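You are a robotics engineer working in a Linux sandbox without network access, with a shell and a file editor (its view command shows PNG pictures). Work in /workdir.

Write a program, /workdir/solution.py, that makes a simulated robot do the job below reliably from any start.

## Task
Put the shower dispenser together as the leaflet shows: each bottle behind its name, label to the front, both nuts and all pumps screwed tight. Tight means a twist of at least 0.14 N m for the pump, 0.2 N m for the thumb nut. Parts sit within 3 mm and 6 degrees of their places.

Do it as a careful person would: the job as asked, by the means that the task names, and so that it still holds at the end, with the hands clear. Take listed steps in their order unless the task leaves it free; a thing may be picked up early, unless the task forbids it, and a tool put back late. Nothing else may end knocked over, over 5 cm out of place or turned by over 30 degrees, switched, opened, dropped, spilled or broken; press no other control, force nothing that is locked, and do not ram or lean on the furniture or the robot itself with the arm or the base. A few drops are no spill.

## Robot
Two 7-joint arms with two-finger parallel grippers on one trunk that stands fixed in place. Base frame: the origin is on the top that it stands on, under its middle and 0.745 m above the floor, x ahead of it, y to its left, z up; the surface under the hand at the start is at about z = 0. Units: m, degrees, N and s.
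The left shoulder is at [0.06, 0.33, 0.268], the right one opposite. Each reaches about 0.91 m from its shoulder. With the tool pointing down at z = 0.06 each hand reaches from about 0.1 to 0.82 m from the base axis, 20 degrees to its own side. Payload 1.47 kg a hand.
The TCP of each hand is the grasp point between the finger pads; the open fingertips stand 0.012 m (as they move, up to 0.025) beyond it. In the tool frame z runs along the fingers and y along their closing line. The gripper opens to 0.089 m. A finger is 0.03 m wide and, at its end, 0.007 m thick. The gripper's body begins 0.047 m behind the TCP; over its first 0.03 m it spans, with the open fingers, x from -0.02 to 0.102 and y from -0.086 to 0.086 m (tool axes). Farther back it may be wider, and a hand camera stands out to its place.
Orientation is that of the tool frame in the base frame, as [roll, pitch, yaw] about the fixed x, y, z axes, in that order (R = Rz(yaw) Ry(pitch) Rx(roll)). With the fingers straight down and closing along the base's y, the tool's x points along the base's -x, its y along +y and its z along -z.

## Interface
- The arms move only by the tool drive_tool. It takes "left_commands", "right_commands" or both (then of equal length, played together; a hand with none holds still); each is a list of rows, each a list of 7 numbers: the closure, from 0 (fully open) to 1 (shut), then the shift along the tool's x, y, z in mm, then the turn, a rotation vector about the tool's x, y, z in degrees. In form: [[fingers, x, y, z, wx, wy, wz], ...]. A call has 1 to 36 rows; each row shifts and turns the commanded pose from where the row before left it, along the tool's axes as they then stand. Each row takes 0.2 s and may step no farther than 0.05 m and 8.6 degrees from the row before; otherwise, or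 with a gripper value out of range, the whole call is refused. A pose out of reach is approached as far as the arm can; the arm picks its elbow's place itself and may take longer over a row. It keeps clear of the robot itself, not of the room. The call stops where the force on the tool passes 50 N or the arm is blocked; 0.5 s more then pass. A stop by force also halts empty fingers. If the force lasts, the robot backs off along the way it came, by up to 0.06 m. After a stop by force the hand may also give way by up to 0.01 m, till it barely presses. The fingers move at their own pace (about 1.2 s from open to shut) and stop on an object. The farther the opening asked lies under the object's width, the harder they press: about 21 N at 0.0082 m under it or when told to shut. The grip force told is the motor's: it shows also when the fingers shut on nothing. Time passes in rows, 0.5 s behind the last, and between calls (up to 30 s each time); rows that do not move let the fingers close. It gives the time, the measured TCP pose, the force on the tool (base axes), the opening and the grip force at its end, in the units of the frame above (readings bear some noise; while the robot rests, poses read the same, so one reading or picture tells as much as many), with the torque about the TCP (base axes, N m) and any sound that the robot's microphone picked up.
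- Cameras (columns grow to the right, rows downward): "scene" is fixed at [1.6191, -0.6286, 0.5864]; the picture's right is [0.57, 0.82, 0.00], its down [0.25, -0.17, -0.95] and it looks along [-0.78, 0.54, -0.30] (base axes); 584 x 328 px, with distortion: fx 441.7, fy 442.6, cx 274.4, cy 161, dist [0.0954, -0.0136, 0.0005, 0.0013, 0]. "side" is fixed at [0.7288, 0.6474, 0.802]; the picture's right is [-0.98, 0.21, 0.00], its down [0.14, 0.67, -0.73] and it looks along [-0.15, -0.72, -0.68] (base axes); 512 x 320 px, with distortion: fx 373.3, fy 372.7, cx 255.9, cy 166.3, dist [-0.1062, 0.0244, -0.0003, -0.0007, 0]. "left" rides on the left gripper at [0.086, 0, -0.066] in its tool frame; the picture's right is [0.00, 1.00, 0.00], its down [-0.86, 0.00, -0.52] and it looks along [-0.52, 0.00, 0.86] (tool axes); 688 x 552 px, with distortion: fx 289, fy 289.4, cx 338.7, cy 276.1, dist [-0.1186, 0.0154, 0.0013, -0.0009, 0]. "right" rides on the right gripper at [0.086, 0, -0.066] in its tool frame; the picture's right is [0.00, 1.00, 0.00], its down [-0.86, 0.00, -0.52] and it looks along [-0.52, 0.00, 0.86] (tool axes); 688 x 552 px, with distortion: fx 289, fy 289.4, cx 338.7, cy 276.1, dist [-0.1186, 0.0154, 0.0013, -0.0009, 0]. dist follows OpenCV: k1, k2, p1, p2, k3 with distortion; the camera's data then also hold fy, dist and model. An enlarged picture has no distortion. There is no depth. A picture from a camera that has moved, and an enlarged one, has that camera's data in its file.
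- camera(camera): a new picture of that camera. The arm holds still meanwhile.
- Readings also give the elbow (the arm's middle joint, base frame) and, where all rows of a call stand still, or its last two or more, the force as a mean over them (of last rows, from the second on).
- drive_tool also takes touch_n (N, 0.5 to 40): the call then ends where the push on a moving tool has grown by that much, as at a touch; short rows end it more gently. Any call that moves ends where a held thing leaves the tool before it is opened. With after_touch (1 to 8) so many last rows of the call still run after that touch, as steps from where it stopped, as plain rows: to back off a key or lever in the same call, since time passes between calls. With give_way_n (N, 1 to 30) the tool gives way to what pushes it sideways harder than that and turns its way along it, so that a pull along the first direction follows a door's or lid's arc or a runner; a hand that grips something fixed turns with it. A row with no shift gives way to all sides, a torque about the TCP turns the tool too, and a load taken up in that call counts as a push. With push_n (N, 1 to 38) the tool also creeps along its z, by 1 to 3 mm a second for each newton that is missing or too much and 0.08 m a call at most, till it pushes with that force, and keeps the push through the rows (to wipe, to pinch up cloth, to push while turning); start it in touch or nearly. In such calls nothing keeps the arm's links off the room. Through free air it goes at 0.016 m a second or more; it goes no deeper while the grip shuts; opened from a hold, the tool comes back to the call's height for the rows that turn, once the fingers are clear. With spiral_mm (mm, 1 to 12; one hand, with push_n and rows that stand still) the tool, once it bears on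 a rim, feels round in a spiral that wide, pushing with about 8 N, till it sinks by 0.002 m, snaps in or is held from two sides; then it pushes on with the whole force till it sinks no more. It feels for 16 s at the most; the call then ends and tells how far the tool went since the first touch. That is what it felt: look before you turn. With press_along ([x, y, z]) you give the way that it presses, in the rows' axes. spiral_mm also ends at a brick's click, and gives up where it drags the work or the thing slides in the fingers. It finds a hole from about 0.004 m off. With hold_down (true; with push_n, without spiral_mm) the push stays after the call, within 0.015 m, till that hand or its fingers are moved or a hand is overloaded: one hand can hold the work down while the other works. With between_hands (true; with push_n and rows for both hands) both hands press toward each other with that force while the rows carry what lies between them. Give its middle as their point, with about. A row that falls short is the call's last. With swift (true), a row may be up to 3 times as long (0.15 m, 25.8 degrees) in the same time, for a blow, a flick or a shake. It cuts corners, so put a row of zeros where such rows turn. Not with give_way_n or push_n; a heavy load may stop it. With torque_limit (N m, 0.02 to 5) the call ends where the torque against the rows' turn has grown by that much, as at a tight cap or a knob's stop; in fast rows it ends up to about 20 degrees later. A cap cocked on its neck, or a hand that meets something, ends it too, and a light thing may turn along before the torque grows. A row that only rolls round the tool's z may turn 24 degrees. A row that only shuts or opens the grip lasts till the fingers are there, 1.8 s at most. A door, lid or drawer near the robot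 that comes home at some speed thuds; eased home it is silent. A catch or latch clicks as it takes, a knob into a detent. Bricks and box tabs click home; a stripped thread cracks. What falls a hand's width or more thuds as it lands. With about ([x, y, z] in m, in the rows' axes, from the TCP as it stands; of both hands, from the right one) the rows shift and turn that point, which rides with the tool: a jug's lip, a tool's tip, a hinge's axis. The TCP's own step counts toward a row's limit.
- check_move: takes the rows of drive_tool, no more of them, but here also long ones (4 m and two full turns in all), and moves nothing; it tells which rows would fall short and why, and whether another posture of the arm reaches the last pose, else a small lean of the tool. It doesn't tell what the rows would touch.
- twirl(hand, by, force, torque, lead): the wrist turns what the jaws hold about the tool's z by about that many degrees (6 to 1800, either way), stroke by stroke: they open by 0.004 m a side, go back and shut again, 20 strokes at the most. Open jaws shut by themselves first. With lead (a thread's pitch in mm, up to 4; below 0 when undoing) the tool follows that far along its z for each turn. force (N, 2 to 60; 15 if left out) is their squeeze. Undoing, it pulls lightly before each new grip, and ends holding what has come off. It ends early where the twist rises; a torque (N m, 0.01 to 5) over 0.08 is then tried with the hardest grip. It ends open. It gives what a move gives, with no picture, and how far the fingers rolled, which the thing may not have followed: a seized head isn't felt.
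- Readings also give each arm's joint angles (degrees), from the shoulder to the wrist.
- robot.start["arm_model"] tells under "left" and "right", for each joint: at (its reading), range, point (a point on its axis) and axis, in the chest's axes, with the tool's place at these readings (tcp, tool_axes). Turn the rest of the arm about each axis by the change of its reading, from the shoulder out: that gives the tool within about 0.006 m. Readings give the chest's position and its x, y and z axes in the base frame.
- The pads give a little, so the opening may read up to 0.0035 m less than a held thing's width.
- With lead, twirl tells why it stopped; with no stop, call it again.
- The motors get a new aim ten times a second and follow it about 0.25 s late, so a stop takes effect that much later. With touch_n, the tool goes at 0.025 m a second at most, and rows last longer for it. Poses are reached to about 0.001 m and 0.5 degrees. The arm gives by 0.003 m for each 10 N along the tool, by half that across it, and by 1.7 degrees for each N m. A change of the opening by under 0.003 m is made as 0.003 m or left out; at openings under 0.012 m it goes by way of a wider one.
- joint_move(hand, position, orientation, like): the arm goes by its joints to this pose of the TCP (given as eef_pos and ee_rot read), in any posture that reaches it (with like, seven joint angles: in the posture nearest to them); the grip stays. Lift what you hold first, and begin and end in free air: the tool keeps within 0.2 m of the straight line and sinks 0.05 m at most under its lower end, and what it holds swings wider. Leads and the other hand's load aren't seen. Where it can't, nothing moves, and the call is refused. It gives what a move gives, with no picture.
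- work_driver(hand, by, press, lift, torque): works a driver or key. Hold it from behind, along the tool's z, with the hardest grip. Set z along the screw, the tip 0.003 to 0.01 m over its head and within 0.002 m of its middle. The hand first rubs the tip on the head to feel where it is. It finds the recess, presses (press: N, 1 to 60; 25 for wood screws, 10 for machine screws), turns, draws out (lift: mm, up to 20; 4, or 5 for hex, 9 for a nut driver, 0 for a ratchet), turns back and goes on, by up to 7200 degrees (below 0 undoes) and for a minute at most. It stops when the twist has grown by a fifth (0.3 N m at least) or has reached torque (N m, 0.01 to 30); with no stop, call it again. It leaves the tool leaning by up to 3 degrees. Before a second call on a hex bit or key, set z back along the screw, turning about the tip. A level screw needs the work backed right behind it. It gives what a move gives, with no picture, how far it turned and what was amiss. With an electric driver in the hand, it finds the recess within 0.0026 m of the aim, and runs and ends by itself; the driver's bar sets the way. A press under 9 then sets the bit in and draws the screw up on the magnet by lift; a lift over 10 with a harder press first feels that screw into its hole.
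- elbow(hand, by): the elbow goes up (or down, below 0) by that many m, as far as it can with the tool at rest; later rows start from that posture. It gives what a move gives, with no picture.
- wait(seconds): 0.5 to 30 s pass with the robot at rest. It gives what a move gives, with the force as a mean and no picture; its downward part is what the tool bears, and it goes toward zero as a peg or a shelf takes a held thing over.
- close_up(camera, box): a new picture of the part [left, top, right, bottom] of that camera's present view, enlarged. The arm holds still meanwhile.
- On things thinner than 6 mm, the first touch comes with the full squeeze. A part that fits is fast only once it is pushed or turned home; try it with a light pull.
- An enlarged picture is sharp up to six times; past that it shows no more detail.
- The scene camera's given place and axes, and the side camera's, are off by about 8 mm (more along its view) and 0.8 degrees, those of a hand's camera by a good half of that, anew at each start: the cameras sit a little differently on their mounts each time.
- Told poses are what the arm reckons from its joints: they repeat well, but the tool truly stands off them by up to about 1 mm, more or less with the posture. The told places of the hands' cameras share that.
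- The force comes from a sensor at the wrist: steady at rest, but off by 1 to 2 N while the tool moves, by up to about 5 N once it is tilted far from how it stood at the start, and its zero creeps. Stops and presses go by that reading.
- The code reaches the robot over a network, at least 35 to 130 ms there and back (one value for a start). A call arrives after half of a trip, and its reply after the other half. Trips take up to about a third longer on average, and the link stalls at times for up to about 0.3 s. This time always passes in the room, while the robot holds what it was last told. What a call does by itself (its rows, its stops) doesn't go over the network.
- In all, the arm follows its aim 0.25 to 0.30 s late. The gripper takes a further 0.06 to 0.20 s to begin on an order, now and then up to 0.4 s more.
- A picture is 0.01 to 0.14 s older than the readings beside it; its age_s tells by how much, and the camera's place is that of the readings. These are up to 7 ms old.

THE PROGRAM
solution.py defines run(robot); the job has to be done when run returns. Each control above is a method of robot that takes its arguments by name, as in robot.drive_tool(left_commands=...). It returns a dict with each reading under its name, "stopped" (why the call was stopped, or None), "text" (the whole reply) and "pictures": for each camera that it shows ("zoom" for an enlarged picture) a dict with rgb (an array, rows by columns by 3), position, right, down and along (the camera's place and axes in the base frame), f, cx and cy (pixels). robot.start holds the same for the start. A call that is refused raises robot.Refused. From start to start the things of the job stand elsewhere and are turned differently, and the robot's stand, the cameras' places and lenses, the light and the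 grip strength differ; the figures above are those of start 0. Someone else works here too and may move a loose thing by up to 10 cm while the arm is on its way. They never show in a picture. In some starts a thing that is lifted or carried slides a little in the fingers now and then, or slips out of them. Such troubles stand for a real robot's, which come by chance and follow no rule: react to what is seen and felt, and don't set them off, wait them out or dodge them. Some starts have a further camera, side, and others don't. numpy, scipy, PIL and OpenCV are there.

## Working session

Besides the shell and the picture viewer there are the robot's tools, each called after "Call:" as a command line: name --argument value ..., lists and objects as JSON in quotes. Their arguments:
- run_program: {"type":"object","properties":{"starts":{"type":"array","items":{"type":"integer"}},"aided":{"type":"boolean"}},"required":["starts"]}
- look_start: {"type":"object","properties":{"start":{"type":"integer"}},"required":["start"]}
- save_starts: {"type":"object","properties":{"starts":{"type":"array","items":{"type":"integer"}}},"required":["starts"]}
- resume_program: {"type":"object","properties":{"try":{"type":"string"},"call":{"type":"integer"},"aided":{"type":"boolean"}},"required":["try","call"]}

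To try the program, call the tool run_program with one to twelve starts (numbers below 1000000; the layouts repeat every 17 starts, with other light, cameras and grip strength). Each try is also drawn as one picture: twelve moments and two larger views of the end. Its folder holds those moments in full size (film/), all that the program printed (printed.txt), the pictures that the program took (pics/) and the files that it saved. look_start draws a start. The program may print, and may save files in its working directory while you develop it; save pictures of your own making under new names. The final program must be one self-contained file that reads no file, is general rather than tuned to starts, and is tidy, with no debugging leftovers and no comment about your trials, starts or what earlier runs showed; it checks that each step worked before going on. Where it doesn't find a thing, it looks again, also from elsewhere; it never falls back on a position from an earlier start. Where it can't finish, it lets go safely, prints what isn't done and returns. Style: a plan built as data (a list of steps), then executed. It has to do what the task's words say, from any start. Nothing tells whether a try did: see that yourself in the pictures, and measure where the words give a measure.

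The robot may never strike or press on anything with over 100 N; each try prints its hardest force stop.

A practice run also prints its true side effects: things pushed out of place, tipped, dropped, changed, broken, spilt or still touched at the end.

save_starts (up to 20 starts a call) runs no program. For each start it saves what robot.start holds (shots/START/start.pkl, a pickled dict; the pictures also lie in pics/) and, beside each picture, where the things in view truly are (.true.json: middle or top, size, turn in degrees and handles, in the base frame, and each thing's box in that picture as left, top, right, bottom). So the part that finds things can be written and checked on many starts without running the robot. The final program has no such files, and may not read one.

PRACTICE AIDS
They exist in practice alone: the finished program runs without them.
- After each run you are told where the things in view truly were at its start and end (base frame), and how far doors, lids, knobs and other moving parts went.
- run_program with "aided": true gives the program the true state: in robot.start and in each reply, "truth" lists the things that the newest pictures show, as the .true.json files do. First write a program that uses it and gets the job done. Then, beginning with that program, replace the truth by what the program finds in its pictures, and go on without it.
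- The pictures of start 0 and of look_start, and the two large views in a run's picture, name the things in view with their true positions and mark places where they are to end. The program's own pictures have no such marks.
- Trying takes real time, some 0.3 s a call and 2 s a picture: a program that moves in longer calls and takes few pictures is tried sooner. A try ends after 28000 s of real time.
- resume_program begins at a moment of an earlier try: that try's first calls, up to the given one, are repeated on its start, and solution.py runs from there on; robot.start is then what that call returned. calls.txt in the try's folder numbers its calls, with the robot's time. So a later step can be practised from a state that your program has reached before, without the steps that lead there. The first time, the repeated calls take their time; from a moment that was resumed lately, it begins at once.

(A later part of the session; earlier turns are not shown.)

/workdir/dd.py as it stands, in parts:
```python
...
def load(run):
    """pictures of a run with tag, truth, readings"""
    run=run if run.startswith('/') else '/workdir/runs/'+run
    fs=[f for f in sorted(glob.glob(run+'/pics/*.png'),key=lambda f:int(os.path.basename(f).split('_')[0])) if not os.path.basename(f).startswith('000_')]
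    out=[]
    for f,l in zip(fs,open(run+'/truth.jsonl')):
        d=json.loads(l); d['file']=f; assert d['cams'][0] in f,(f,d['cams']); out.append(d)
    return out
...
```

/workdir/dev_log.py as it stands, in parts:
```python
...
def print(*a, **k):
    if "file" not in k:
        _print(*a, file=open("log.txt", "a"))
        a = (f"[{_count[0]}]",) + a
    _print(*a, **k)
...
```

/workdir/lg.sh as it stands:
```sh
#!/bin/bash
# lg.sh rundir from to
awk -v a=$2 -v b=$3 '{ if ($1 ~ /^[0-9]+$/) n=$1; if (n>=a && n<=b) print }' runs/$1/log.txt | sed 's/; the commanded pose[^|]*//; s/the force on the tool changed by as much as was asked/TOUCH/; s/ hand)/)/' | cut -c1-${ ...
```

View /workdir/runs/026_start15/film.png

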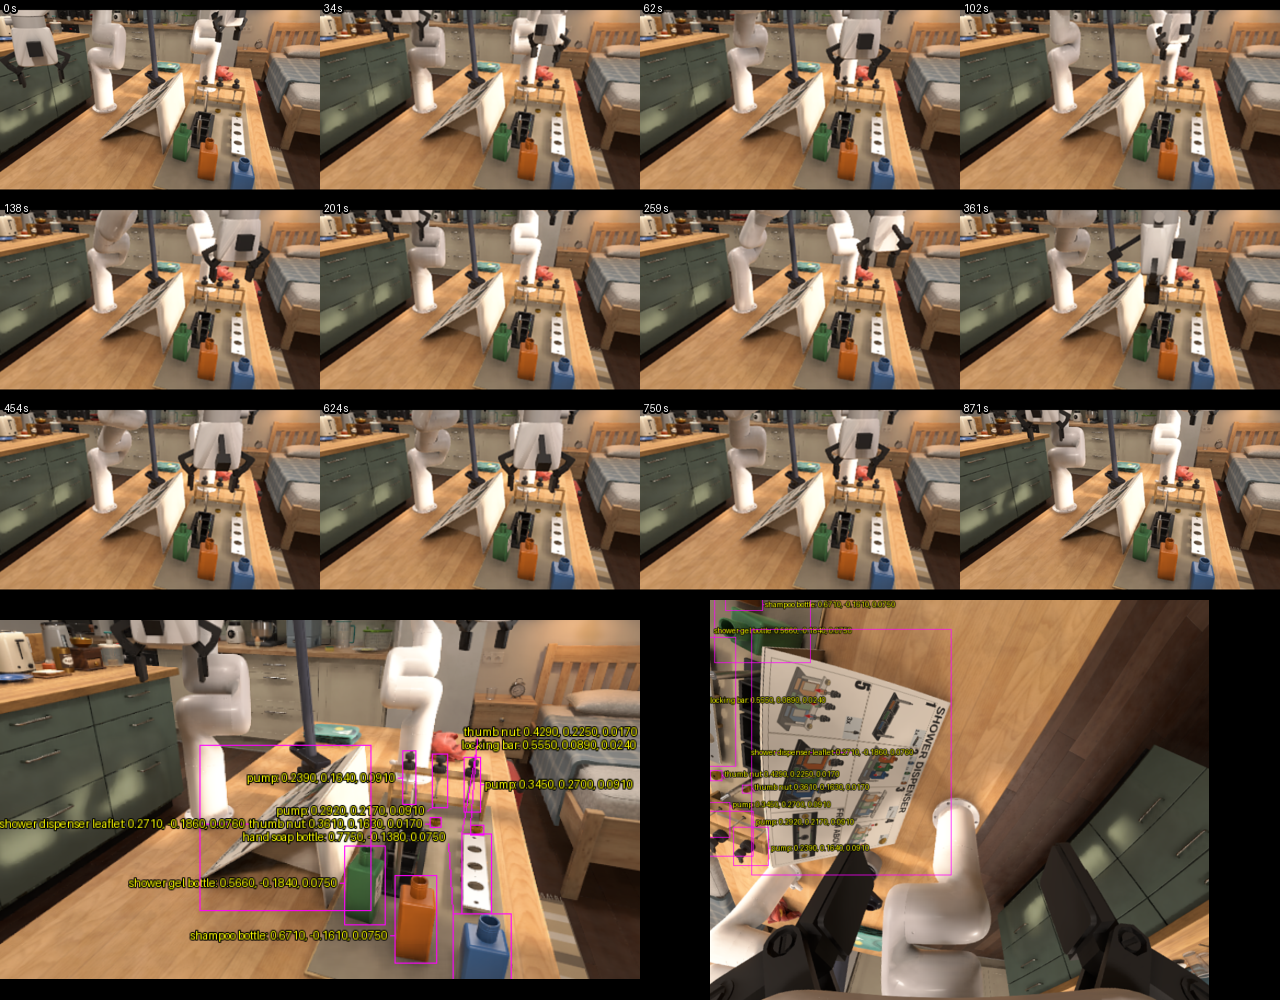

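```bash
cd /workdir && ./lg.sh 026_start10 236 252 300; echo; grep -n "leant" runs/026_start3/log.txt | cut -c1-260 | head -8; sed -n 1,400p runs/026_start10/calls.txt | sed -n 241,244p | cut -c1-200
```

```text
236 370 r drive 9 {'swift': 1.0} [0.5551, -0.1866, 0.3191] [179.8, 0.1, -118.8] F [0.1, -0.3, 0.5] M [0.07, 0.02, 0.0] op 0.0887 0.0 j [32, -17, 2, 133] 
237 camera right look_around<search
238 close_up right look_around<search
  # find thumb nut 1 True {'thumb nut 1': 0.64} [1.1, -0.2, -1.5, -8.0, -0.3, 139.8]
239 373 r drive 3 {'swift': 1.0} [0.5552, -0.1865, 0.3191] [179.8, 0.1, -118.8] F [-0.1, -0.3, 0.5] M [0.05, -0.02, 0.0] op 0.0887 0.1 j [32, -17, 2, 133] 
240 376 r joint 0  [0.3002, -0.42, 0.3996] [-180.0, 0.0, -20.6] F [0.0, 0.0, 0.4] M [0.01, 0.0, 0.0] op 0.0883 0.0 j [-20, 0, 0, 0] 
241 378 l drive 2 {'swift': 1.0} [0.2797, 0.3001, 0.4202] [-180.0, 0.1, -7.7] F [-0.6, -0.6, 0.1] M [0.11, -0.1, 0.02] op 0.042 0.0 j [8, 0, 0, 0] 
242 381 l joint 0  [0.6037, -0.0135, 0.3202] [-173.3, -54.7, -130.3] F [0.1, -0.1, -0.4] M [-0.03, 0.03, 0.01] op 0.042 0.2 j [-2, 38, 26, -101] 
NOTE the left upper arm leant on something, up to 70 N | hardest press of base, trunk or arm so far: 69 N | stops so far: 1 | stopped in row 7 (left):
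243 382 l drive 9  [0.621, -0.0247, 0.153] [-173.6, -54.5, -130.1] F [-0.2, -0.4, -3.4] M [-0.22, 0.15, 0.0] op 0.042 0.0 j [-1, 36, 23, -112] the left upper arm leant on something, up to 70 N | hardest press of base, trunk or arm so far: 69 N | stops so far: 1 | stopped in row 7 (left): the arm was
set thumb nut 1 on its thread: the left hand did not arrive (stopped in row 7 (left): the arm was blocked (upper arm on something outside)
NOTE the left upper arm leant on something, up to 31 N | hardest press of base, trunk or arm so far: 69 N | stops so far: 1
244 384 l drive 5  [0.6392, 0.0219, 0.1894] [-173.3, -54.4, -130.2] F [0.2, -0.1, -0.2] M [0.0, 0.02, -0.02] op 0.042 0.0 j [-4, 36, 22, -111] the left upper arm leant on something, up to 31 N | hardest press of base, trunk or arm so far: 69 N | stops so far: 1
  # STEP set thumb nut 1 on its thread
NOTE the left upper arm leant on something, up to 18 N | hardest press of base, trunk or arm so far: 69 N | stops so far: 1
245 387 l drive 6 {'swift': 1.0} [0.6117, 0.0357, 0.3187] [-173.5, -54.5, -130.2] F [0.4, -0.5, -0.6] M [-0.01, 0.06, -0.07] op 0.042 0.0 j [-7, 39, 25, -103] the left upper arm leant on something, up to 18 N | hardest press of base, trunk or arm so far: 69 N | stops so far: 1
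246 390 l joint 0  [0.2798, 0.3002, 0.4198] [179.8, -0.2, -7.7] F [-0.2, 0.0, -0.1] M [0.01, -0.04, 0.01] op 0.042 0.1 j [8, 0, 0, 0] hardest press of base, trunk or arm so far: 69 N | stops so far: 1
247 392 r drive 2 {'swift': 1.0} [0.3003, -0.42, 0.3998] [-180.0, 0.0, -20.6] F [-0.2, -0.1, 0.3] M [0.03, -0.03, 0.0] op 0.042 0.0 j [-20, 0, 0, 1] hardest press of base, trunk or arm so far: 69 N | stops so far: 1
248 395 r joint 0  [0.5973, -0.166, 0.3198] [169.5, -57.1, 139.6] F [0.8, 0.6, 0.0] M [-0.05, 0.09, 0.18] op 0.042 0.0 j [-18, 38, 25, -115] hardest press of base, trunk or arm so far: 69 N | stops so far: 1
249 397 r drive 9  [0.636, -0.155, 0.077] [169.3, -57.0, 139.4] F [0.2, -0.1, 0.1] M [-0.01, 0.06, 0.12] op 0.042 0.1 j [-13, 32, 17, -129] hardest press of base, trunk or arm so far: 69 N | stops so far: 1
250 camera right take<stand_up
  # recheck thumb nut 1 0.82 {'thumb nut 1': 0.82} [-0.3, 0.7, 0.0, 0.0, -0.0, 0.1]
251 398 r drive 2  [0.6156, -0.1292, 0.0554] [169.4, -57.1, 139.4] F [0.3, 0.0, 0.5] M [-0.06, 0.03, 0.12] op 0.042 0.1 j [-14, 32, 18, -131] hardest press of base, trunk or arm so far: 69 N | stops so far: 1
252 401 r drive 9 {'touch_n': 5.0} [0.598, -0.1048, 0.0372] [169.4, -57.0, 139.4] F [0.2, -0.2, -0.1] M [0.01, 0.08, 0.11] op 0.042 0.1 j [-14, 33, 19, -132] hardest press of base, trunk or arm so far: 69 N | stops so far: 1

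227:NOTE the right forearm leant on something, up to 37 N
228:165 251 r drive 9 {'touch_n': 5.0} [0.672, 0.1013, 0.049] [176.6, -59.7, 89.3] F [0.7, -0.1, 0.5] M [-0.04, 0.09, 0.11] op 0.0416 0.0 j [1, 39, 45, -112] the right forearm leant on something, up to 37 N
229:NOTE the right forearm leant on something, up to 38 N | hardest press of base, trunk or arm so far: 31 N
230:166 252 r drive 1  [0.6729, 0.1009, 0.0487] [176.4, -59.6, 89.3] F [1.1, -0.2, 0.1] M [0.01, 0.12, 0.16] op 0.0 15.8 j [1, 39, 45, -112] the right forearm leant on something, up to 38 N | hardest press of base, trunk or arm so far: 31 N
232:NOTE the right forearm leant on something, up to 38 N | hardest press of base, trunk or arm so far: 31 N
233:167 253 r drive 1  [0.6723, 0.1022, 0.0486] [176.5, -59.6, 89.4] F [0.6, -0.3, 0.3] M [0.01, 0.06, 0.09] op 0.0139 0.1 j [1, 39, 45, -112] the right forearm leant on something, up to 38 N | hardest press of base, trunk or arm so far: 31 N
234:NOTE the right forearm leant on something, up to 38 N | hardest press of base, trunk or arm so far: 31 N
235:168 255 r drive 5  [0.6555, 0.0593, 0.0667] [179.6, -59.6, 87.8] F [0.5, -0.4, -0.2] M [0.08, 0.07, 0.07] op 0.0139 0.1 j [-7, 41, 46, -114] the right forearm leant on something, up to 38 N | hardest press of base, trunk or arm so far: 31 N
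241 377.8 s drive_tool
242 380.6 s joint_move
243 382.5 s drive_tool
244 384.1 s drive_tool
```

View /workdir/runs/026_start10/film.png

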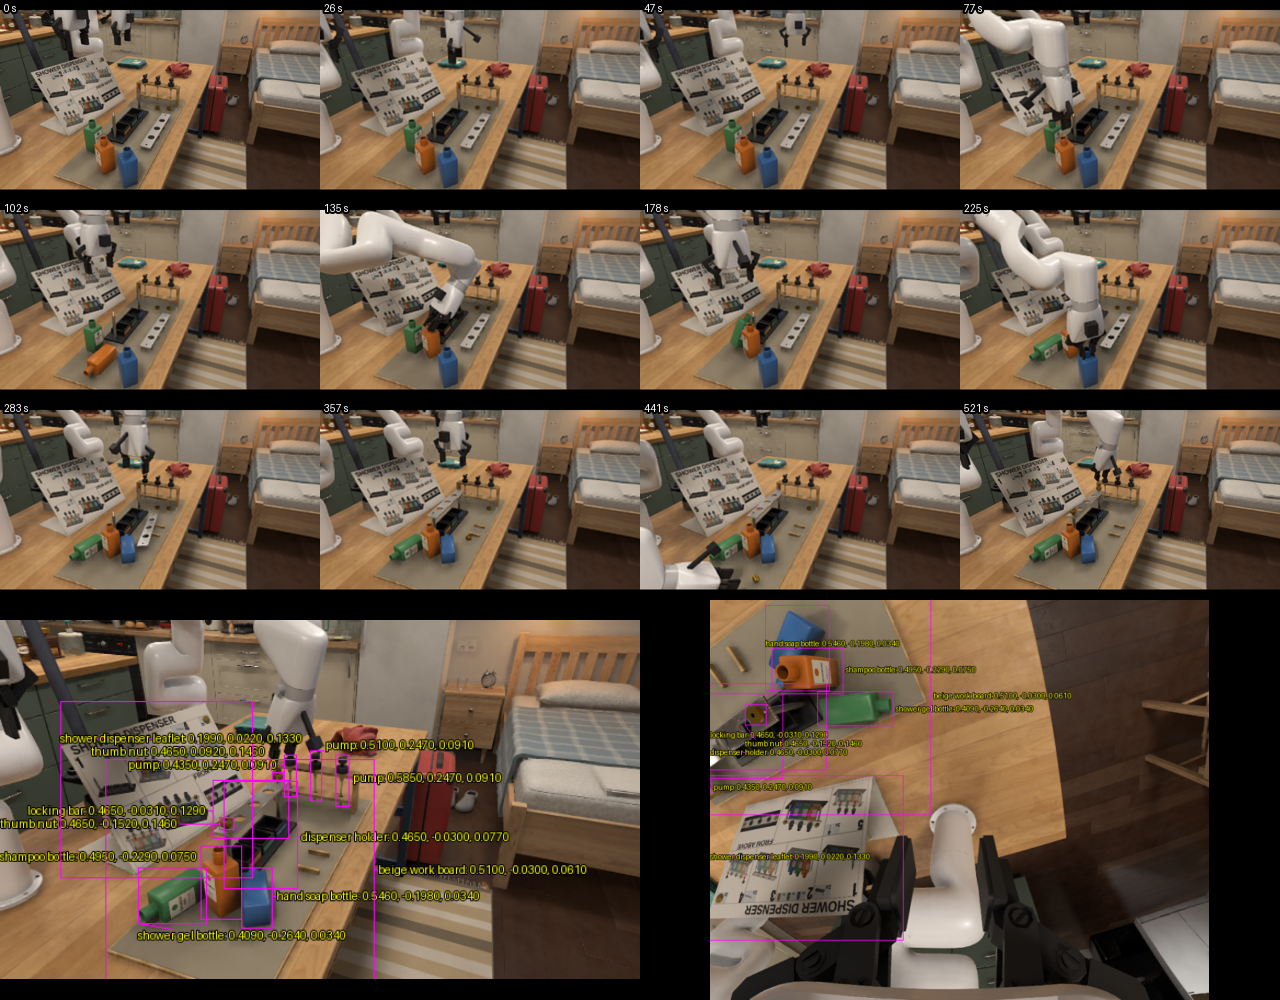

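```bash
cd /workdir && cat > falls.py <<'E'
import sys,re
for run in sys.argv[1:]:
    print('=====',run); on=False; last=None; n=0
    for l in open(f'runs/{run}/log.txt'):
        l=l.rstrip(); m=re.match(r'(\d+) ',l)
        if m: n=int(m.group(1))
        if 'STAGED' in l or 'left the tool;' in l and m: on=True; cur=None
        if l.startswith('  # STEP'):
            t=l[9:]
            if on and cur is None: cur=t
            elif on and t!=cur: on=False; print('   -> next step at',n)
            continue
        if not on or m or l.startswith('NOTE heard') or 'left the tool' in l: continue
        if 'follow_holder' in l: continue
        l=re.sub(r"\{'[^']*': ([\d.]+)\}",r'\1',l).replace('  # ','').replace(', ',' ').replace('.0 ',' ').replace('-0 ','0 ')
        l=re.sub(r'^(stand|set|lay) [^:]*:','!!',l)
        if l!=last: print(n,l[:130])
        last=l
E
python3 falls.py 026_start0 026_start3 026_start6 | cut -c1-120
```

```text
===== 026_start0
78 STAGED FALL of hand soap bottle [0.608 -0.226 0.304]
87 find hand soap bottle True 0.95 ('at' [191.1 -250.4 24.1 82.5 58.2 49.5])
96 find hand soap bottle True 0.94 [0.5 0.8 -0.2 0.6 0.5 -90.3]
96 !! no hand can get at the hand soap bottle
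96 GAVE UP stand the hand soap bottle behind its name
   -> next step at 96
124 STAGED FALL of thumb nut 1 [0.55 -0.059 0.204]
137 find thumb nut 1 True 0.66 ('at' [137.5 10.6 15.8 -1.5 -179.9 -0.1])
150 find thumb nut 1 True 0.4 [0.4 -0.1 -1.3 0.1 0.1 -1.6]
154 recheck thumb nut 1 0.57 0.57 [-0.6 -1.4 0 0.1 0 -0.1]
160 in_fingers thumb nut 1 None 0.12 [-0.4 -0.4 -0.1 -0.1 -0.2 0.1]
173 find thumb nut 1 True 0.87 ('at' [111.9 -186 13.2 -0.4 127.1 -127.1])
185 find thumb nut 1 True 0.7 [0.4 -1.4 0.2 0.1 -1.6 -0.0]
189 recheck thumb nut 1 0.89 0.89 [0.3 0.2 1.9 -0.1 0.2 0.0]
195 in_fingers thumb nut 1 None 0.29 [0.4 1.8 -3.3 0 -0.1 -0.0]
207 find thumb nut 1 True 0.78 ('at' [111 -201.5 -0.1 0 0 179.9])
219 find thumb nut 1 True 0.38 [0 0.1 1.6 0 0 178.1]
221 recheck thumb nut 1 0.92 0.92 [0.6 -0.1 0 0 0 -0.8]
227 in_fingers thumb nut 1 None 0.26 [-0.2 -0.4 -1.3 0.1 -0.3 -0.0]
232 recheck thumb nut 1 0.85 0.85 [-0.2 -0.4 0 0 0 -0.0]
   -> next step at 232
260 STAGED FALL of pump 1 [0.495 0.142 0.296]
269 find pump 1 True 0.82 ('at' [-145.9 129.5 7.3 3.6 106.1 -97.8])
282 find pump 1 True 0.75 [-0.4 -1 0.2 0.1 -0.3 -0.3]
282 !! no hand can get at the pump 1
282 GAVE UP set pump 1 on its thread
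   -> next step at 282
===== 026_start3
75 STAGED FALL of shower gel bottle [0.495 -0.166 0.304]
84 find shower gel bottle True 0.59 ('at' [6.1 -166.6 24.7 -68 71.1 -70.9])
92 find shower gel bottle True 0.84 [0.7 -0.2 0.1 0.1 -0.1 0.0]
92 !! no hand can get at the shower gel bottle
92 GAVE UP stand the shower gel bottle behind its name
   -> next step at 92
134 STAGED FALL of thumb nut 1 [0.601 0.105 0.191]
144 find thumb nut 1 True 0.57 ('at' [142.4 157 16.1 19.2 178.9 -0.2])
157 find thumb nut 1 True 0.35 [-0.2 0.5 -1.7 0.1 -0.2 -9.9]
163 recheck thumb nut 1 0.41 0.41 [-1 -2.3 0.1 0.1 -0.1 0.1]
164 NOTE the right forearm leant on something up to 37 N
165 NOTE the right forearm leant on something up to 38 N | hardest press of base trunk or arm so far: 31 N
166 !! the fingers did not close on the thumb nut 1
166 NOTE the right forearm leant on something up to 38 N | hardest press of base trunk or arm so far: 31 N
179 find thumb nut 1 True 0.72 ('at' [142.7 157.2 16.8 3.6 179.8 -0.7])
192 find thumb nut 1 True 0.39 [0.3 -0.1 -0.7 -0.1 -0.4 -0.5]
198 recheck thumb nut 1 0.47 0.47 [-0.5 -1.6 0 0.1 -0.1 0.1]
199 NOTE the right forearm leant on something up to 34 N | hardest press of base trunk or arm so far: 31 N
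200 NOTE the right forearm leant on something up to 37 N | hardest press of base trunk or arm so far: 33 N
201 !! the fingers did not close on the thumb nut 1
201 NOTE the right forearm leant on something up to 38 N | hardest press of base trunk or arm so far: 35 N
202 NOTE the right forearm leant on something up to 37 N | hardest press of base trunk or arm so far: 35 N
214 find thumb nut 1 True 0.7 ('at' [144.3 158.7 16.5 1.6 179.4 -0.6])
227 find thumb nut 1 True 0.36 [-0.3 0.5 -1.1 0.2 0 0.6]
229 NOTE the left upper arm leant on something up to 25 N | hardest press of base trunk or arm so far: 45 N | stops so f
230 !! the left hand did not arrive (stopped in row 9 (left hand): the arm was blocked (upper arm on something outside);
237 recheck thumb nut 1 0.43 0.43 [-0.3 -1.9 0.1 0.1 -0.1 0.1]
238 NOTE the right forearm leant on something up to 43 N | hardest press of base trunk or arm so far: 45 N | stops so fa
239 NOTE the right forearm leant on something up to 45 N | hardest press of base trunk or arm so far: 45 N | stops so fa
240 !! the fingers did not close on the thumb nut 1
240 NOTE the right forearm leant on something up to 31 N | hardest press of base trunk or arm so far: 45 N | stops so fa
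242 GAVE UP set thumb nut 1 on its thread
   -> next step at 242
326 STAGED FALL of pump 3 [0.538 0.081 0.291]
336 find pump 3 True 0.6 ('at' [117.4 163.9 22.4 23.2 87.5 59.4])
349 find pump 3 False 0.51 None
360 find pump 3 True 0.63 ('at' [118 165.1 23.1 14.6 87.4 51.4])
376 find pump 3 True 0.57 [-1.4 -0.6 -0.6 -0.1 -0.4 0.7]
376 !! no hand can get at the pump 3
376 GAVE UP set pump 3 on its thread
   -> next step at 376
===== 026_start6
78 STAGED FALL of shower gel bottle [0.414 0.038 0.266]
88 find shower gel bottle True 0.81 ('at' [0.7 2.3 24.3 11.7 -0.4 -0.0])
94 recheck shower gel bottle 0.92 0.92 [-0.1 -0.7 0.2 0 0 0.0]
100 in_fingers shower gel bottle None 0.49 [-0.4 0.7 0.2 0.4 0.6 0.2]
105 recheck shower gel bottle 0.81 0.81 [-0.1 0.3 -0.1 0 0 0.1]
   -> next step at 105
131 STAGED FALL of locking bar [0.443 0.009 0.19]
141 find locking bar True 0.62 ('at' [73.9 -0.4 0.3 0 0 -179.0])
141 !! no hand can get at the locking bar
141 GAVE UP lay the locking bar over the necks
   -> next step at 141
170 STAGED FALL of thumb nut 2 [0.594 0.104 0.153]
180 find thumb nut 2 True 0.68 ('at' [102 183.7 0.2 0 0 46.8])
193 find thumb nut 2 True 0.52 [-0.2 0.1 1.5 0 0 0.8]
197 recheck thumb nut 2 0.94 0.94 [0.1 -0.9 -0.1 0 0 0.5]
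203 in_fingers thumb nut 2 None 0.11 [-0.2 0.5 -0.9 -0.6 0 0.0]
208 recheck thumb nut 2 0.83 0.83 [-0.2 0 -0.5 0 0 0.0]
   -> next step at 208
236 STAGED FALL of pump 2 [0.442 0.06 0.298]
245 find pump 2 True 0.56 ('at' [44.1 196.1 23.6 79.2 75.6 -8.0])
257 find pump 2 True 0.58 [-0.3 0.5 -0.3 1.8 -2.6 1.0]
257 !! no hand can get at the pump 2
257 GAVE UP set pump 2 on its thread
   -> next step at 257
268 STAGED FALL of pump 3 [0.602 0.123 0.28]
277 find pump 3 True 0.57 ('at' [95.9 231 98.4 -9.5 6.3 72.3])
289 find pump 3 True 0.79 [-0.3 -0.1 0.8 0 0.2 -0.0]
291 recheck pump 3 0.59 0.59 [-0.3 -0.2 -0.1 0 -0.2 0.2]
293 !! the fingers met something on the way to the pump 3
302 find pump 3 True 0.25 ('at' [96 231 98.5 -9.6 6.5 72.2])
314 find pump 3 True 0.8 [-0.2 0 0.6 0 0.5 0.0]
316 recheck pump 3 0.85 0.85 [0.1 -0.3 0 0 -0.1 0.2]
322 in_fingers pump 3 None 0.12 [-0.3 -0.4 -1.9 -0.6 0.4 0.1]
326 in_fingers pump 3 None 0.11 [-0.1 0.2 1.4 0.6 1.1 0.2]
326 follow_neck hand soap bottle None 0.02 [0 0 0 0 0 0.0]
333 in_fingers pump 3 None 0.17 [-0.7 0.3 -4.6 -0.2 1.5 -0.3]
334 in_fingers pump 3 None 0.18 [-0.3 0 1.7 -0.1 1.6 -0.0]
334 follow_neck hand soap bottle None 0.01 [0 0 0 0 0 0.0]
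339 recheck pump 3 0.46 0.46 [-1.4 -0.3 0.5 0 0 0.3]
348 find pump 3 True 0.89 ('at' [-1.7 70.7 141.1 -0.2 11.6 -6.5])
360 find pump 3 True 0.78 [-0.1 0.2 0.6 0.1 0.3 0.1]
360 !! the pump 3 does not sit as it should
362 recheck pump 3 0.85 0.85 [0.8 -0.1 0 0 0.6 0.1]
368 in_fingers pump 3 None 0.16 [-0.6 -0.1 -0.4 0.4 0.2 0.1]
376 !! the left hand did not arrive (out of reach)
381 in_fingers pump 3 None 0.1 [0 0 0 0 0 -0.0]
397 find pump 3 True 0.88 ('at' [-5 70 137.9 0 0 -10.6])
409 find pump 3 True 0.8 [0.1 -0.2 0.5 0 0 -0.4]
411 recheck pump 3 0.76 0.76 [1.2 -0.2 -0.1 0 0 -0.4]
417 in_fingers pump 3 None 0.16 [-1.3 0 -1.1 0.1 0.3 0.1]
421 in_fingers pump 3 None 0.17 [-0.1 0 -0.1 -0.3 0 0.1]
421 follow_neck hand soap bottle None 0.07 [0 0 0 0 0 -0.0]
428 in_fingers pump 3 None 0.02 [0 0 0 0 0 0.0]
429 in_fingers pump 3 None 0.01 [0 0 0 0 0 0.0]
429 follow_neck hand soap bottle None 0.04 [0 0 0 0 0 0.0]
434 in_fingers pump 3 None 0.1 [0 0 0 0 0 0.0]
435 in_fingers pump 3 None 0.11 [0 0 0 0 0 0.0]
435 follow_neck hand soap bottle None 0.02 [0 0 0 0 0 0.0]
439 !! the pump 3 does not go down on its seat
442 in_fingers pump 3 None 0.06 [0 0 0 0 0 0.0]
450 GAVE UP set pump 3 on its thread
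   -> next step at 450
```

```bash
cd /workdir && python3 falls.py 026_start8 026_start10 | cut -c1-110 | grep -v "in_fingers\|NOTE" | head -60; python3 - <<'E'
import json,glob,numpy as np
for s in range(17):
    T={}
    for f in glob.glob(f'/workdir/shots/{s}/pics/*.true.json'):
        d=json.load(open(f)); d=d if isinstance(d,list) else d.get('things',d)
        for t in d: T[t['name']]=t
    h=T['dispenser holder']; l=T.get('shower dispenser leaflet'); a=np.radians(h['yaw']-90); R=np.array([[np.cos(a),np.sin(a)],[-np.sin(a),np.cos(a)]])
    print(s,h['centre'][:2],h['yaw'],np.round(R@(np.array(l['centre'][:2])-h['centre'][:2]),3),round(l['yaw']-h['yaw']),l['size'],l['foot_top_z'], [n for n in T if not any(k in n for k in ('bottle','pump','nut','bar','holder','leaflet','board'))])
E
```

```text
===== 026_start8
96 STAGED FALL of locking bar [0.584 -0.031 0.19]
106 find locking bar True 0.61 ('at' [136.9 1 11.5 0 0 -0.3])
117 find locking bar True 0.63 [0.9 0.7 -0.1 0 0 -0.0]
123 recheck locking bar 0.98 0.98 [-1.5 -0.5 0.6 0 0 0.0]
134 recheck locking bar 0.92 0.92 [1 0.1 0.6 0 0 0.0]
   -> next step at 134
163 STAGED FALL of thumb nut 2 [0.518 0.091 0.198]
173 find thumb nut 2 True 0.58 ('at' [1.8 160.6 15.5 12.1 179.4 -0.1])
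185 find thumb nut 2 True 0.41 [0 0.2 -1.3 0.2 0.1 -0.2]
185 !! no hand can get at the thumb nut 2
185 GAVE UP set thumb nut 2 on its thread
   -> next step at 185
194 STAGED FALL of pump 1 [0.514 -0.087 0.298]
206 find pump 1 True 0.77 ('at' [130.5 -144 16.7 -94.2 -9.9 55.1])
219 find pump 1 True 0.69 [0 -1.6 -0.1 -0.2 -1.4 -0.7]
219 !! no hand can get at the pump 1
219 GAVE UP set pump 1 on its thread
   -> next step at 219
232 STAGED FALL of pump 2 [0.531 0.049 0.299]
241 find pump 2 True 0.29 ('at' [130.3 -143.3 22.1 -108.2 71.1 90.4])
257 find pump 2 True 0.62 [3.5 -1.2 0.4 -7.1 -12.3 -0.2]
257 !! no hand can get at the pump 2
257 GAVE UP set pump 2 on its thread
   -> next step at 257
===== 026_start10
51 STAGED FALL of shampoo bottle [0.483 -0.174 0.304]
61 find shampoo bottle True 0.47 ('at' [35.3 -207.7 24.6 74.5 66.1 -74.9])
69 find shampoo bottle True 0.88 [-0.3 0.3 -0.3 0.1 -0.1 0.2]
72 recheck shampoo bottle 0.95 0.95 [0.3 -0.1 -0.8 -0.1 0.2 -0.1]
85 !! the right hand did not arrive (out of reach)
94 GAVE UP stand the shampoo bottle behind its name
   -> next step at 94
108 STAGED FALL of shower gel bottle [0.42 -0.229 0.303]
117 find shower gel bottle True 0.45 ('at' [-43.4 -186.7 9.1 -27.4 6.9 -27.8])
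119 recheck shower gel bottle 0.79 0.79 [0 0.1 0 0.1 0.1 -0.2]
135 find shower gel bottle True 0.79 ('at' [-35.7 -171.3 24.6 89.1 -14.3 -14.2])
135 !! no hand can get at the shower gel bottle
135 GAVE UP stand the shower gel bottle behind its name
   -> next step at 135
146 STAGED FALL of hand soap bottle [0.574 -0.227 0.188]
156 find hand soap bottle True 0.76 ('at' [113.6 -225.2 25.2 -90.5 54.9 92.3])
156 !! no hand can get at the hand soap bottle
156 GAVE UP stand the hand soap bottle behind its name
   -> next step at 156
167 STAGED FALL of locking bar [0.5 -0.03 0.174]
177 find locking bar True 0.51 ('at' [103.4 -3.3 8.7 0 0 10.9])
185 find locking bar True 0.5 [-0.2 0.1 0.4 0 0 0.0]
191 recheck locking bar 0.66 0.66 [0.1 0.7 -0.5 0 0 -0.1]
203 recheck locking bar 0.98 0.98 [0.3 -0.9 -0.2 0 0 -0.1]
   -> next step at 203
216 STAGED FALL of thumb nut 1 [0.479 -0.095 0.193]
226 find thumb nut 1 True 0.61 ('at' [126.1 -63 15.5 -0.8 179.8 -0.1])
238 find thumb nut 1 True 0.64 [1.1 -0.2 -1.5 -8 -0.3 139.8]
243 !! the left hand did not arrive (stopped in row 7 (left hand): the arm was blocked (upper arm on something
250 recheck thumb nut 1 0.82 0.82 [-0.3 0.7 0 0 0 0.1]
268 find thumb nut 1 True 0.84 ('at' [117.9 -304.5 13.1 87.4 -24.9 -24.9])
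280 find thumb nut 1 True 0.61 [-0.2 0.8 0 -0.3 -0.8 -0.1]
282 recheck thumb nut 1 0.91 0.91 [0.3 0 0.4 0.1 0.4 -0.0]
301 find thumb nut 1 True 0.68 ('at' [108.2 -320.7 -0.1 0 0 -1.7])
0 [0.515, -0.03] 90.0 [-0.28   0.031] 15 [0.42, 0.193, 0.265] [0.0, 0.265] []
1 [0.515, 0.07] 90.0 [-0.244  0.108] 8 [0.42, 0.193, 0.265] [0.0, 0.265] []
2 [0.515, 0.07] 90.0 [-0.282  0.029] -1 [0.42, 0.193, 0.265] [0.0, 0.265] []
3 [0.515, -0.03] 90.0 [-0.295  0.014] -6 [0.42, 0.193, 0.265] [0.0, 0.265] []
4 [0.515, -0.03] 90.0 [-0.292  0.049] -4 [0.42, 0.193, 0.265] [0.0, 0.265] []
5 [0.515, 0.07] 90.0 [-0.254  0.066] 4 [0.42, 0.193, 0.265] [0.0, 0.265] []
6 [0.414, 0.039] 45.0 [-0.285  0.08 ] 22 [0.42, 0.193, 0.265] [0.0, 0.265] []
7 [0.515, 0.02] 90.0 [-0.311 -0.011] 2 [0.42, 0.193, 0.265] [0.0, 0.265] []
8 [0.515, -0.03] 90.0 [-0.297  0.043] 4 [0.42, 0.193, 0.265] [0.0, 0.265] ['red t-shirt']
9 [0.465, 0.02] 90.0 [-0.268  0.015] 4 [0.42, 0.193, 0.265] [0.0, 0.265] []
10 [0.465, -0.03] 90.0 [-0.272  0.058] -8 [0.42, 0.193, 0.265] [0.0, 0.265] []
11 [0.515, 0.02] 90.0 [-0.256  0.052] 9 [0.42, 0.193, 0.265] [0.0, 0.265] []
12 [0.414, 0.039] 45.0 [-0.281  0.127] -3 [0.42, 0.193, 0.265] [0.0, 0.265] []
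13 [0.515, -0.03] 90.0 [-0.277  0.111] -7 [0.42, 0.193, 0.265] [0.0, 0.265] ['red t-shirt']
14 [0.515, -0.03] 90.0 [-0.289  0.072] 5 [0.42, 0.193, 0.265] [0.0, 0.265] []
15 [0.456, -0.011] 135.0 [-0.255  0.007] 0 [0.42, 0.193, 0.265] [-0.04, 0.191] []
16 [0.515, -0.08] 90.0 [-0.286  0.037] -4 [0.42, 0.193, 0.265] [0.0, 0.265] []
```

```bash
cd /workdir && ./lg.sh 026_start10 70 94 400 | sed 's/ F \[[^]]*\] M \[[^]]*\]//' | cut -c1-330 | grep -v "camera\|^  #"; ./lg.sh 026_start6 369 377 400 | sed 's/ F \[[^]]*\] M \[[^]]*\]//' | cut -c1-300| grep -v "camera\|^  #"; cat fk.py | head -30
```

```text
70 118 r drive 18 {'swift': 1.0} [0.4759, -0.4236, 0.113] [179.4, -44.9, 83.0] op 0.05 0.0 j [76, -101, -14, -97] 
71 119 r drive 2  [0.476, -0.4241, 0.0981] [-179.7, -45.0, 82.3] op 0.05 0.0 j [78, -104, -15, -98] 
73 121 r drive 4  [0.4803, -0.3947, 0.0689] [179.9, -45.3, 82.8] op 0.05 0.2 j [82, -107, -17, -97] 
74 123 r drive 8 {'touch_n': 5.0} [0.483, -0.3706, 0.0439] [179.9, -45.3, 82.8] op 0.05 0.1 j [86, -110, -19, -96] 
75 124 r drive 1  [0.483, -0.3707, 0.044] [179.9, -45.3, 82.8] op 0.0232 23.4 j [86, -110, -19, -96] 
76 126 r drive 4  [0.4832, -0.3706, 0.0744] [179.9, -45.2, 82.8] op 0.0232 23.0 j [83, -106, -17, -94] 
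77 130 r drive 17  [0.5013, -0.2197, 0.1943] [179.9, 45.2, 60.5] op 0.0232 22.8 j [169, -126, -45, -14] 
79 131 r drive 4  [0.4995, -0.2211, 0.1747] [-180.0, 44.3, 60.2] op 0.0232 22.8 j [166, -122, -47, -11] 
80 134 r drive 13 {'touch_n': 3.0} [0.4999, -0.2207, 0.1433] [-179.9, 44.4, 60.2] op 0.0232 23.2 j [166, -123, -48, -9] stopped in row 13 (right): TOUCH
81 136 r drive 1  [0.4999, -0.2206, 0.1433] [180.0, 44.4, 60.2] op 0.0355 0.1 j [166, -123, -48, -9] 
82 137 r drive 4  [0.5205, -0.1847, 0.1861] [-179.8, 44.4, 60.3] op 0.0355 0.0 j [175, -124, -49, -12] 
83 138 r drive 6 {'swift': 1.0} [0.5202, -0.185, 0.2911] [-179.7, 44.0, 60.4] op 0.0883 0.0 j [175, -90, -74, -10] right hand out of reach, approached as far as the arm can: row 3 (row 3: joint 1 at its end (1 is at the shoulder); short by 0.007 m and 0.0 degrees)
84 139 r drive 2  [0.52, -0.1853, 0.2909] [-179.7, 44.3, 60.5] op 0.0883 0.0 j [175, -90, -74, -10] 
85 140 r drive 6  [0.5207, -0.187, 0.2953] [-179.7, 44.2, 59.9] op 0.0883 0.1 j [176, -90, -74, -11] right hand out of reach, approached as far as the arm can: row 2 (row 2: joint 1 at its end (1 is at the shoulder); short by 0.007 m and 0.0 degrees)
stand the shampoo bottle behind its name: the right hand did not arrive (out of reach)
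86 141 r drive 3 {'swift': 1.0} [0.5202, -0.1883, 0.2985] [-179.7, 44.3, 60.0] op 0.0883 0.1 j [176, -90, -74, -11] right hand out of reach, approached as far as the arm can: row 1 (row 1: joint 1 at its end (1 is at the shoulder); short by 0.022 m and 0.0 degrees)
87 142 r drive 2  [0.5202, -0.1884, 0.2987] [-179.7, 44.3, 60.0] op 0.0883 0.1 j [176, -90, -74, -11] 
88 143 r drive 6  [0.5196, -0.1896, 0.3021] [-179.6, 43.5, 59.5] op 0.0883 0.1 j [175, -90, -73, -10] right hand out of reach, approached as far as the arm can: row 2 (row 2: joint 1 at its end (1 is at the shoulder); short by 0.008 m and 0.0 degrees)
stand the shampoo bottle behind its name: the right hand did not arrive (out of reach)
89 144 r drive 3 {'swift': 1.0} [0.5202, -0.1909, 0.3052] [-179.6, 43.5, 59.5] op 0.0883 0.1 j [175, -90, -74, -11] right hand out of reach, approached as far as the arm can: row 1 (row 1: joint 1 at its end (1 is at the shoulder); short by 0.015 m and 0.0 degrees)
90 145 r drive 2  [0.5201, -0.1908, 0.3051] [-179.6, 43.6, 59.5] op 0.0883 0.0 j [175, -90, -74, -11] 
91 146 r drive 5  [0.5198, -0.1922, 0.3087] [-179.6, 43.6, 59.0] op 0.0883 0.1 j [176, -90, -74, -11] right hand out of reach, approached as far as the arm can: row 2 (row 2: joint 1 at its end (1 is at the shoulder); short by 0.008 m and 0.0 degrees)
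stand the shampoo bottle behind its name: the right hand did not arrive (out of reach)
92 147 r drive 3 {'swift': 1.0} [0.5199, -0.1926, 0.311] [-179.6, 43.6, 59.0] op 0.0883 0.0 j [176, -90, -74, -12] right hand out of reach, approached as far as the arm can: row 1 (row 1: joint 1 at its end (1 is at the shoulder); short by 0.009 m and 0.0 degrees)
93 148 r drive 2  [0.5199, -0.1926, 0.3111] [-179.6, 43.6, 59.0] op 0.0883 0.1 j [176, -90, -74, -12] 
94 148 r drive 3  [0.5189, -0.1927, 0.3134] [-179.6, 43.5, 59.1] op 0.0883 0.2 j [176, -90, -74, -12] right hand out of reach, approached as far as the arm can: row 1 (row 1: joint 1 at its end (1 is at the shoulder); short by 0.007 m and 0.0 degrees)
stand the shampoo bottle behind its name: the right hand did not arrive (out of reach)
GAVE UP stand the shampoo bottle behind its name
369 596 l drive 2  [0.4682, 0.0853, 0.2889] [179.9, -0.1, -50.0] op 0.0328 24.8 j [13, 17, 0, -19] 
370 597 l drive 6 {'touch_n': 2.0} [0.4684, 0.0845, 0.2801] [179.7, -0.6, -50.0] op 0.0328 25.3 j [13, 17, 1, -20] stopped in row 4 (left): TOUCH
371 598 l drive 2  [0.4684, 0.0847, 0.2887] [179.7, -0.6, -50.0] op 0.0328 24.3 j [13, 17, 1, -20] 
372 599 l drive 2  [0.4727, 0.0803, 0.2882] [179.9, -0.1, -50.0] op 0.0328 25.5 j [14, 18, 0, -19] 
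373 601 l drive 6 {'touch_n': 2.0} [0.4726, 0.0804, 0.2658] [179.9, -0.1, -50.0] op 0.0328 25.1 j [14, 18, 0, -19] 
374 603 l drive 7  [0.4731, 0.0817, 0.2332] [-179.7, -1.5, -50.0] op 0.0324 24.7 j [14, 18, 0, -19] 
375 604 l drive 2  [0.4731, 0.0816, 0.2331] [-179.6, -1.5, -50.0] op 0.0324 24.6 j [14, 18, 0, -19] 
376 606 l drive 5  [0.4704, 0.0848, 0.2189] [-180.0, -1.2, -50.5] op 0.0316 24.6 j [14, 17, 0, -20] 
set pump 3 on its thread: the left hand did not arrive (out of reach)
377 609 l drive 10  [0.4679, 0.0864, 0.3114] [179.2, 0.8, -50.5] op 0.0312 25.0 j [13, 17, 0, -20] 
import pickle,numpy as np
from scipy.spatial.transform import Rotation as Rot
from scipy.optimize import least_squares
M=pickle.load(open('/workdir/shots/1/start.pkl','rb'))['arm_model']
def fk(h,q):
    m=M[h]; T=np.eye(4)
    for p,a,d in zip(m['point'],m['axis'],np.array(q)-m['at']):
        R=Rot.from_rotvec(np.array(a)/np.linalg.norm(a)*np.radians(d)).as_matrix(); X=np.eye(4); X[:3,:3]=R; X[:3,3]=p-R@p; T=T@X
    E=np.eye(4); E[:3,:3]=np.array(m['tool_axes']).T; E[:3,3]=m['tcp']
    T=T@E; T[2,3]+=.268; return T
def ik(h,T,j3,q0):
    def f(x):
        q=np.r_[x[:2],j3,x[2:]]; F=fk(h,q); return np.r_[(F[:3,3]-T[:3,3])*1000,Rot.from_matrix(F[:3,:3].T@T[:3,:3]).as_rotvec(degrees=True)]
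    x=least_squares(f,np.delete(q0,2)).x; return np.r_[x[:2],j3,x[2:]]
if __name__=='__main__':
  for q0 in ([0,12,0,91,0,78,0],[0,40,0,130,0,90,0],[0,40,0,70,0,30,0],[0,-20,0,60,0,80,0]):
    q0=np.array(q0,float);T=fk('left',q0)
    for j3 in (25,45,70):
        q=ik('left',T,j3,q0); d=[fk('left',q0+(q-q0)*s)[:3,3]-T[:3,3] for s in np.linspace(0,1,11)]
        print(T[:3,3].round(2),j3,q.round(),(max(d,key=np.linalg.norm)*1000).round(1))
```

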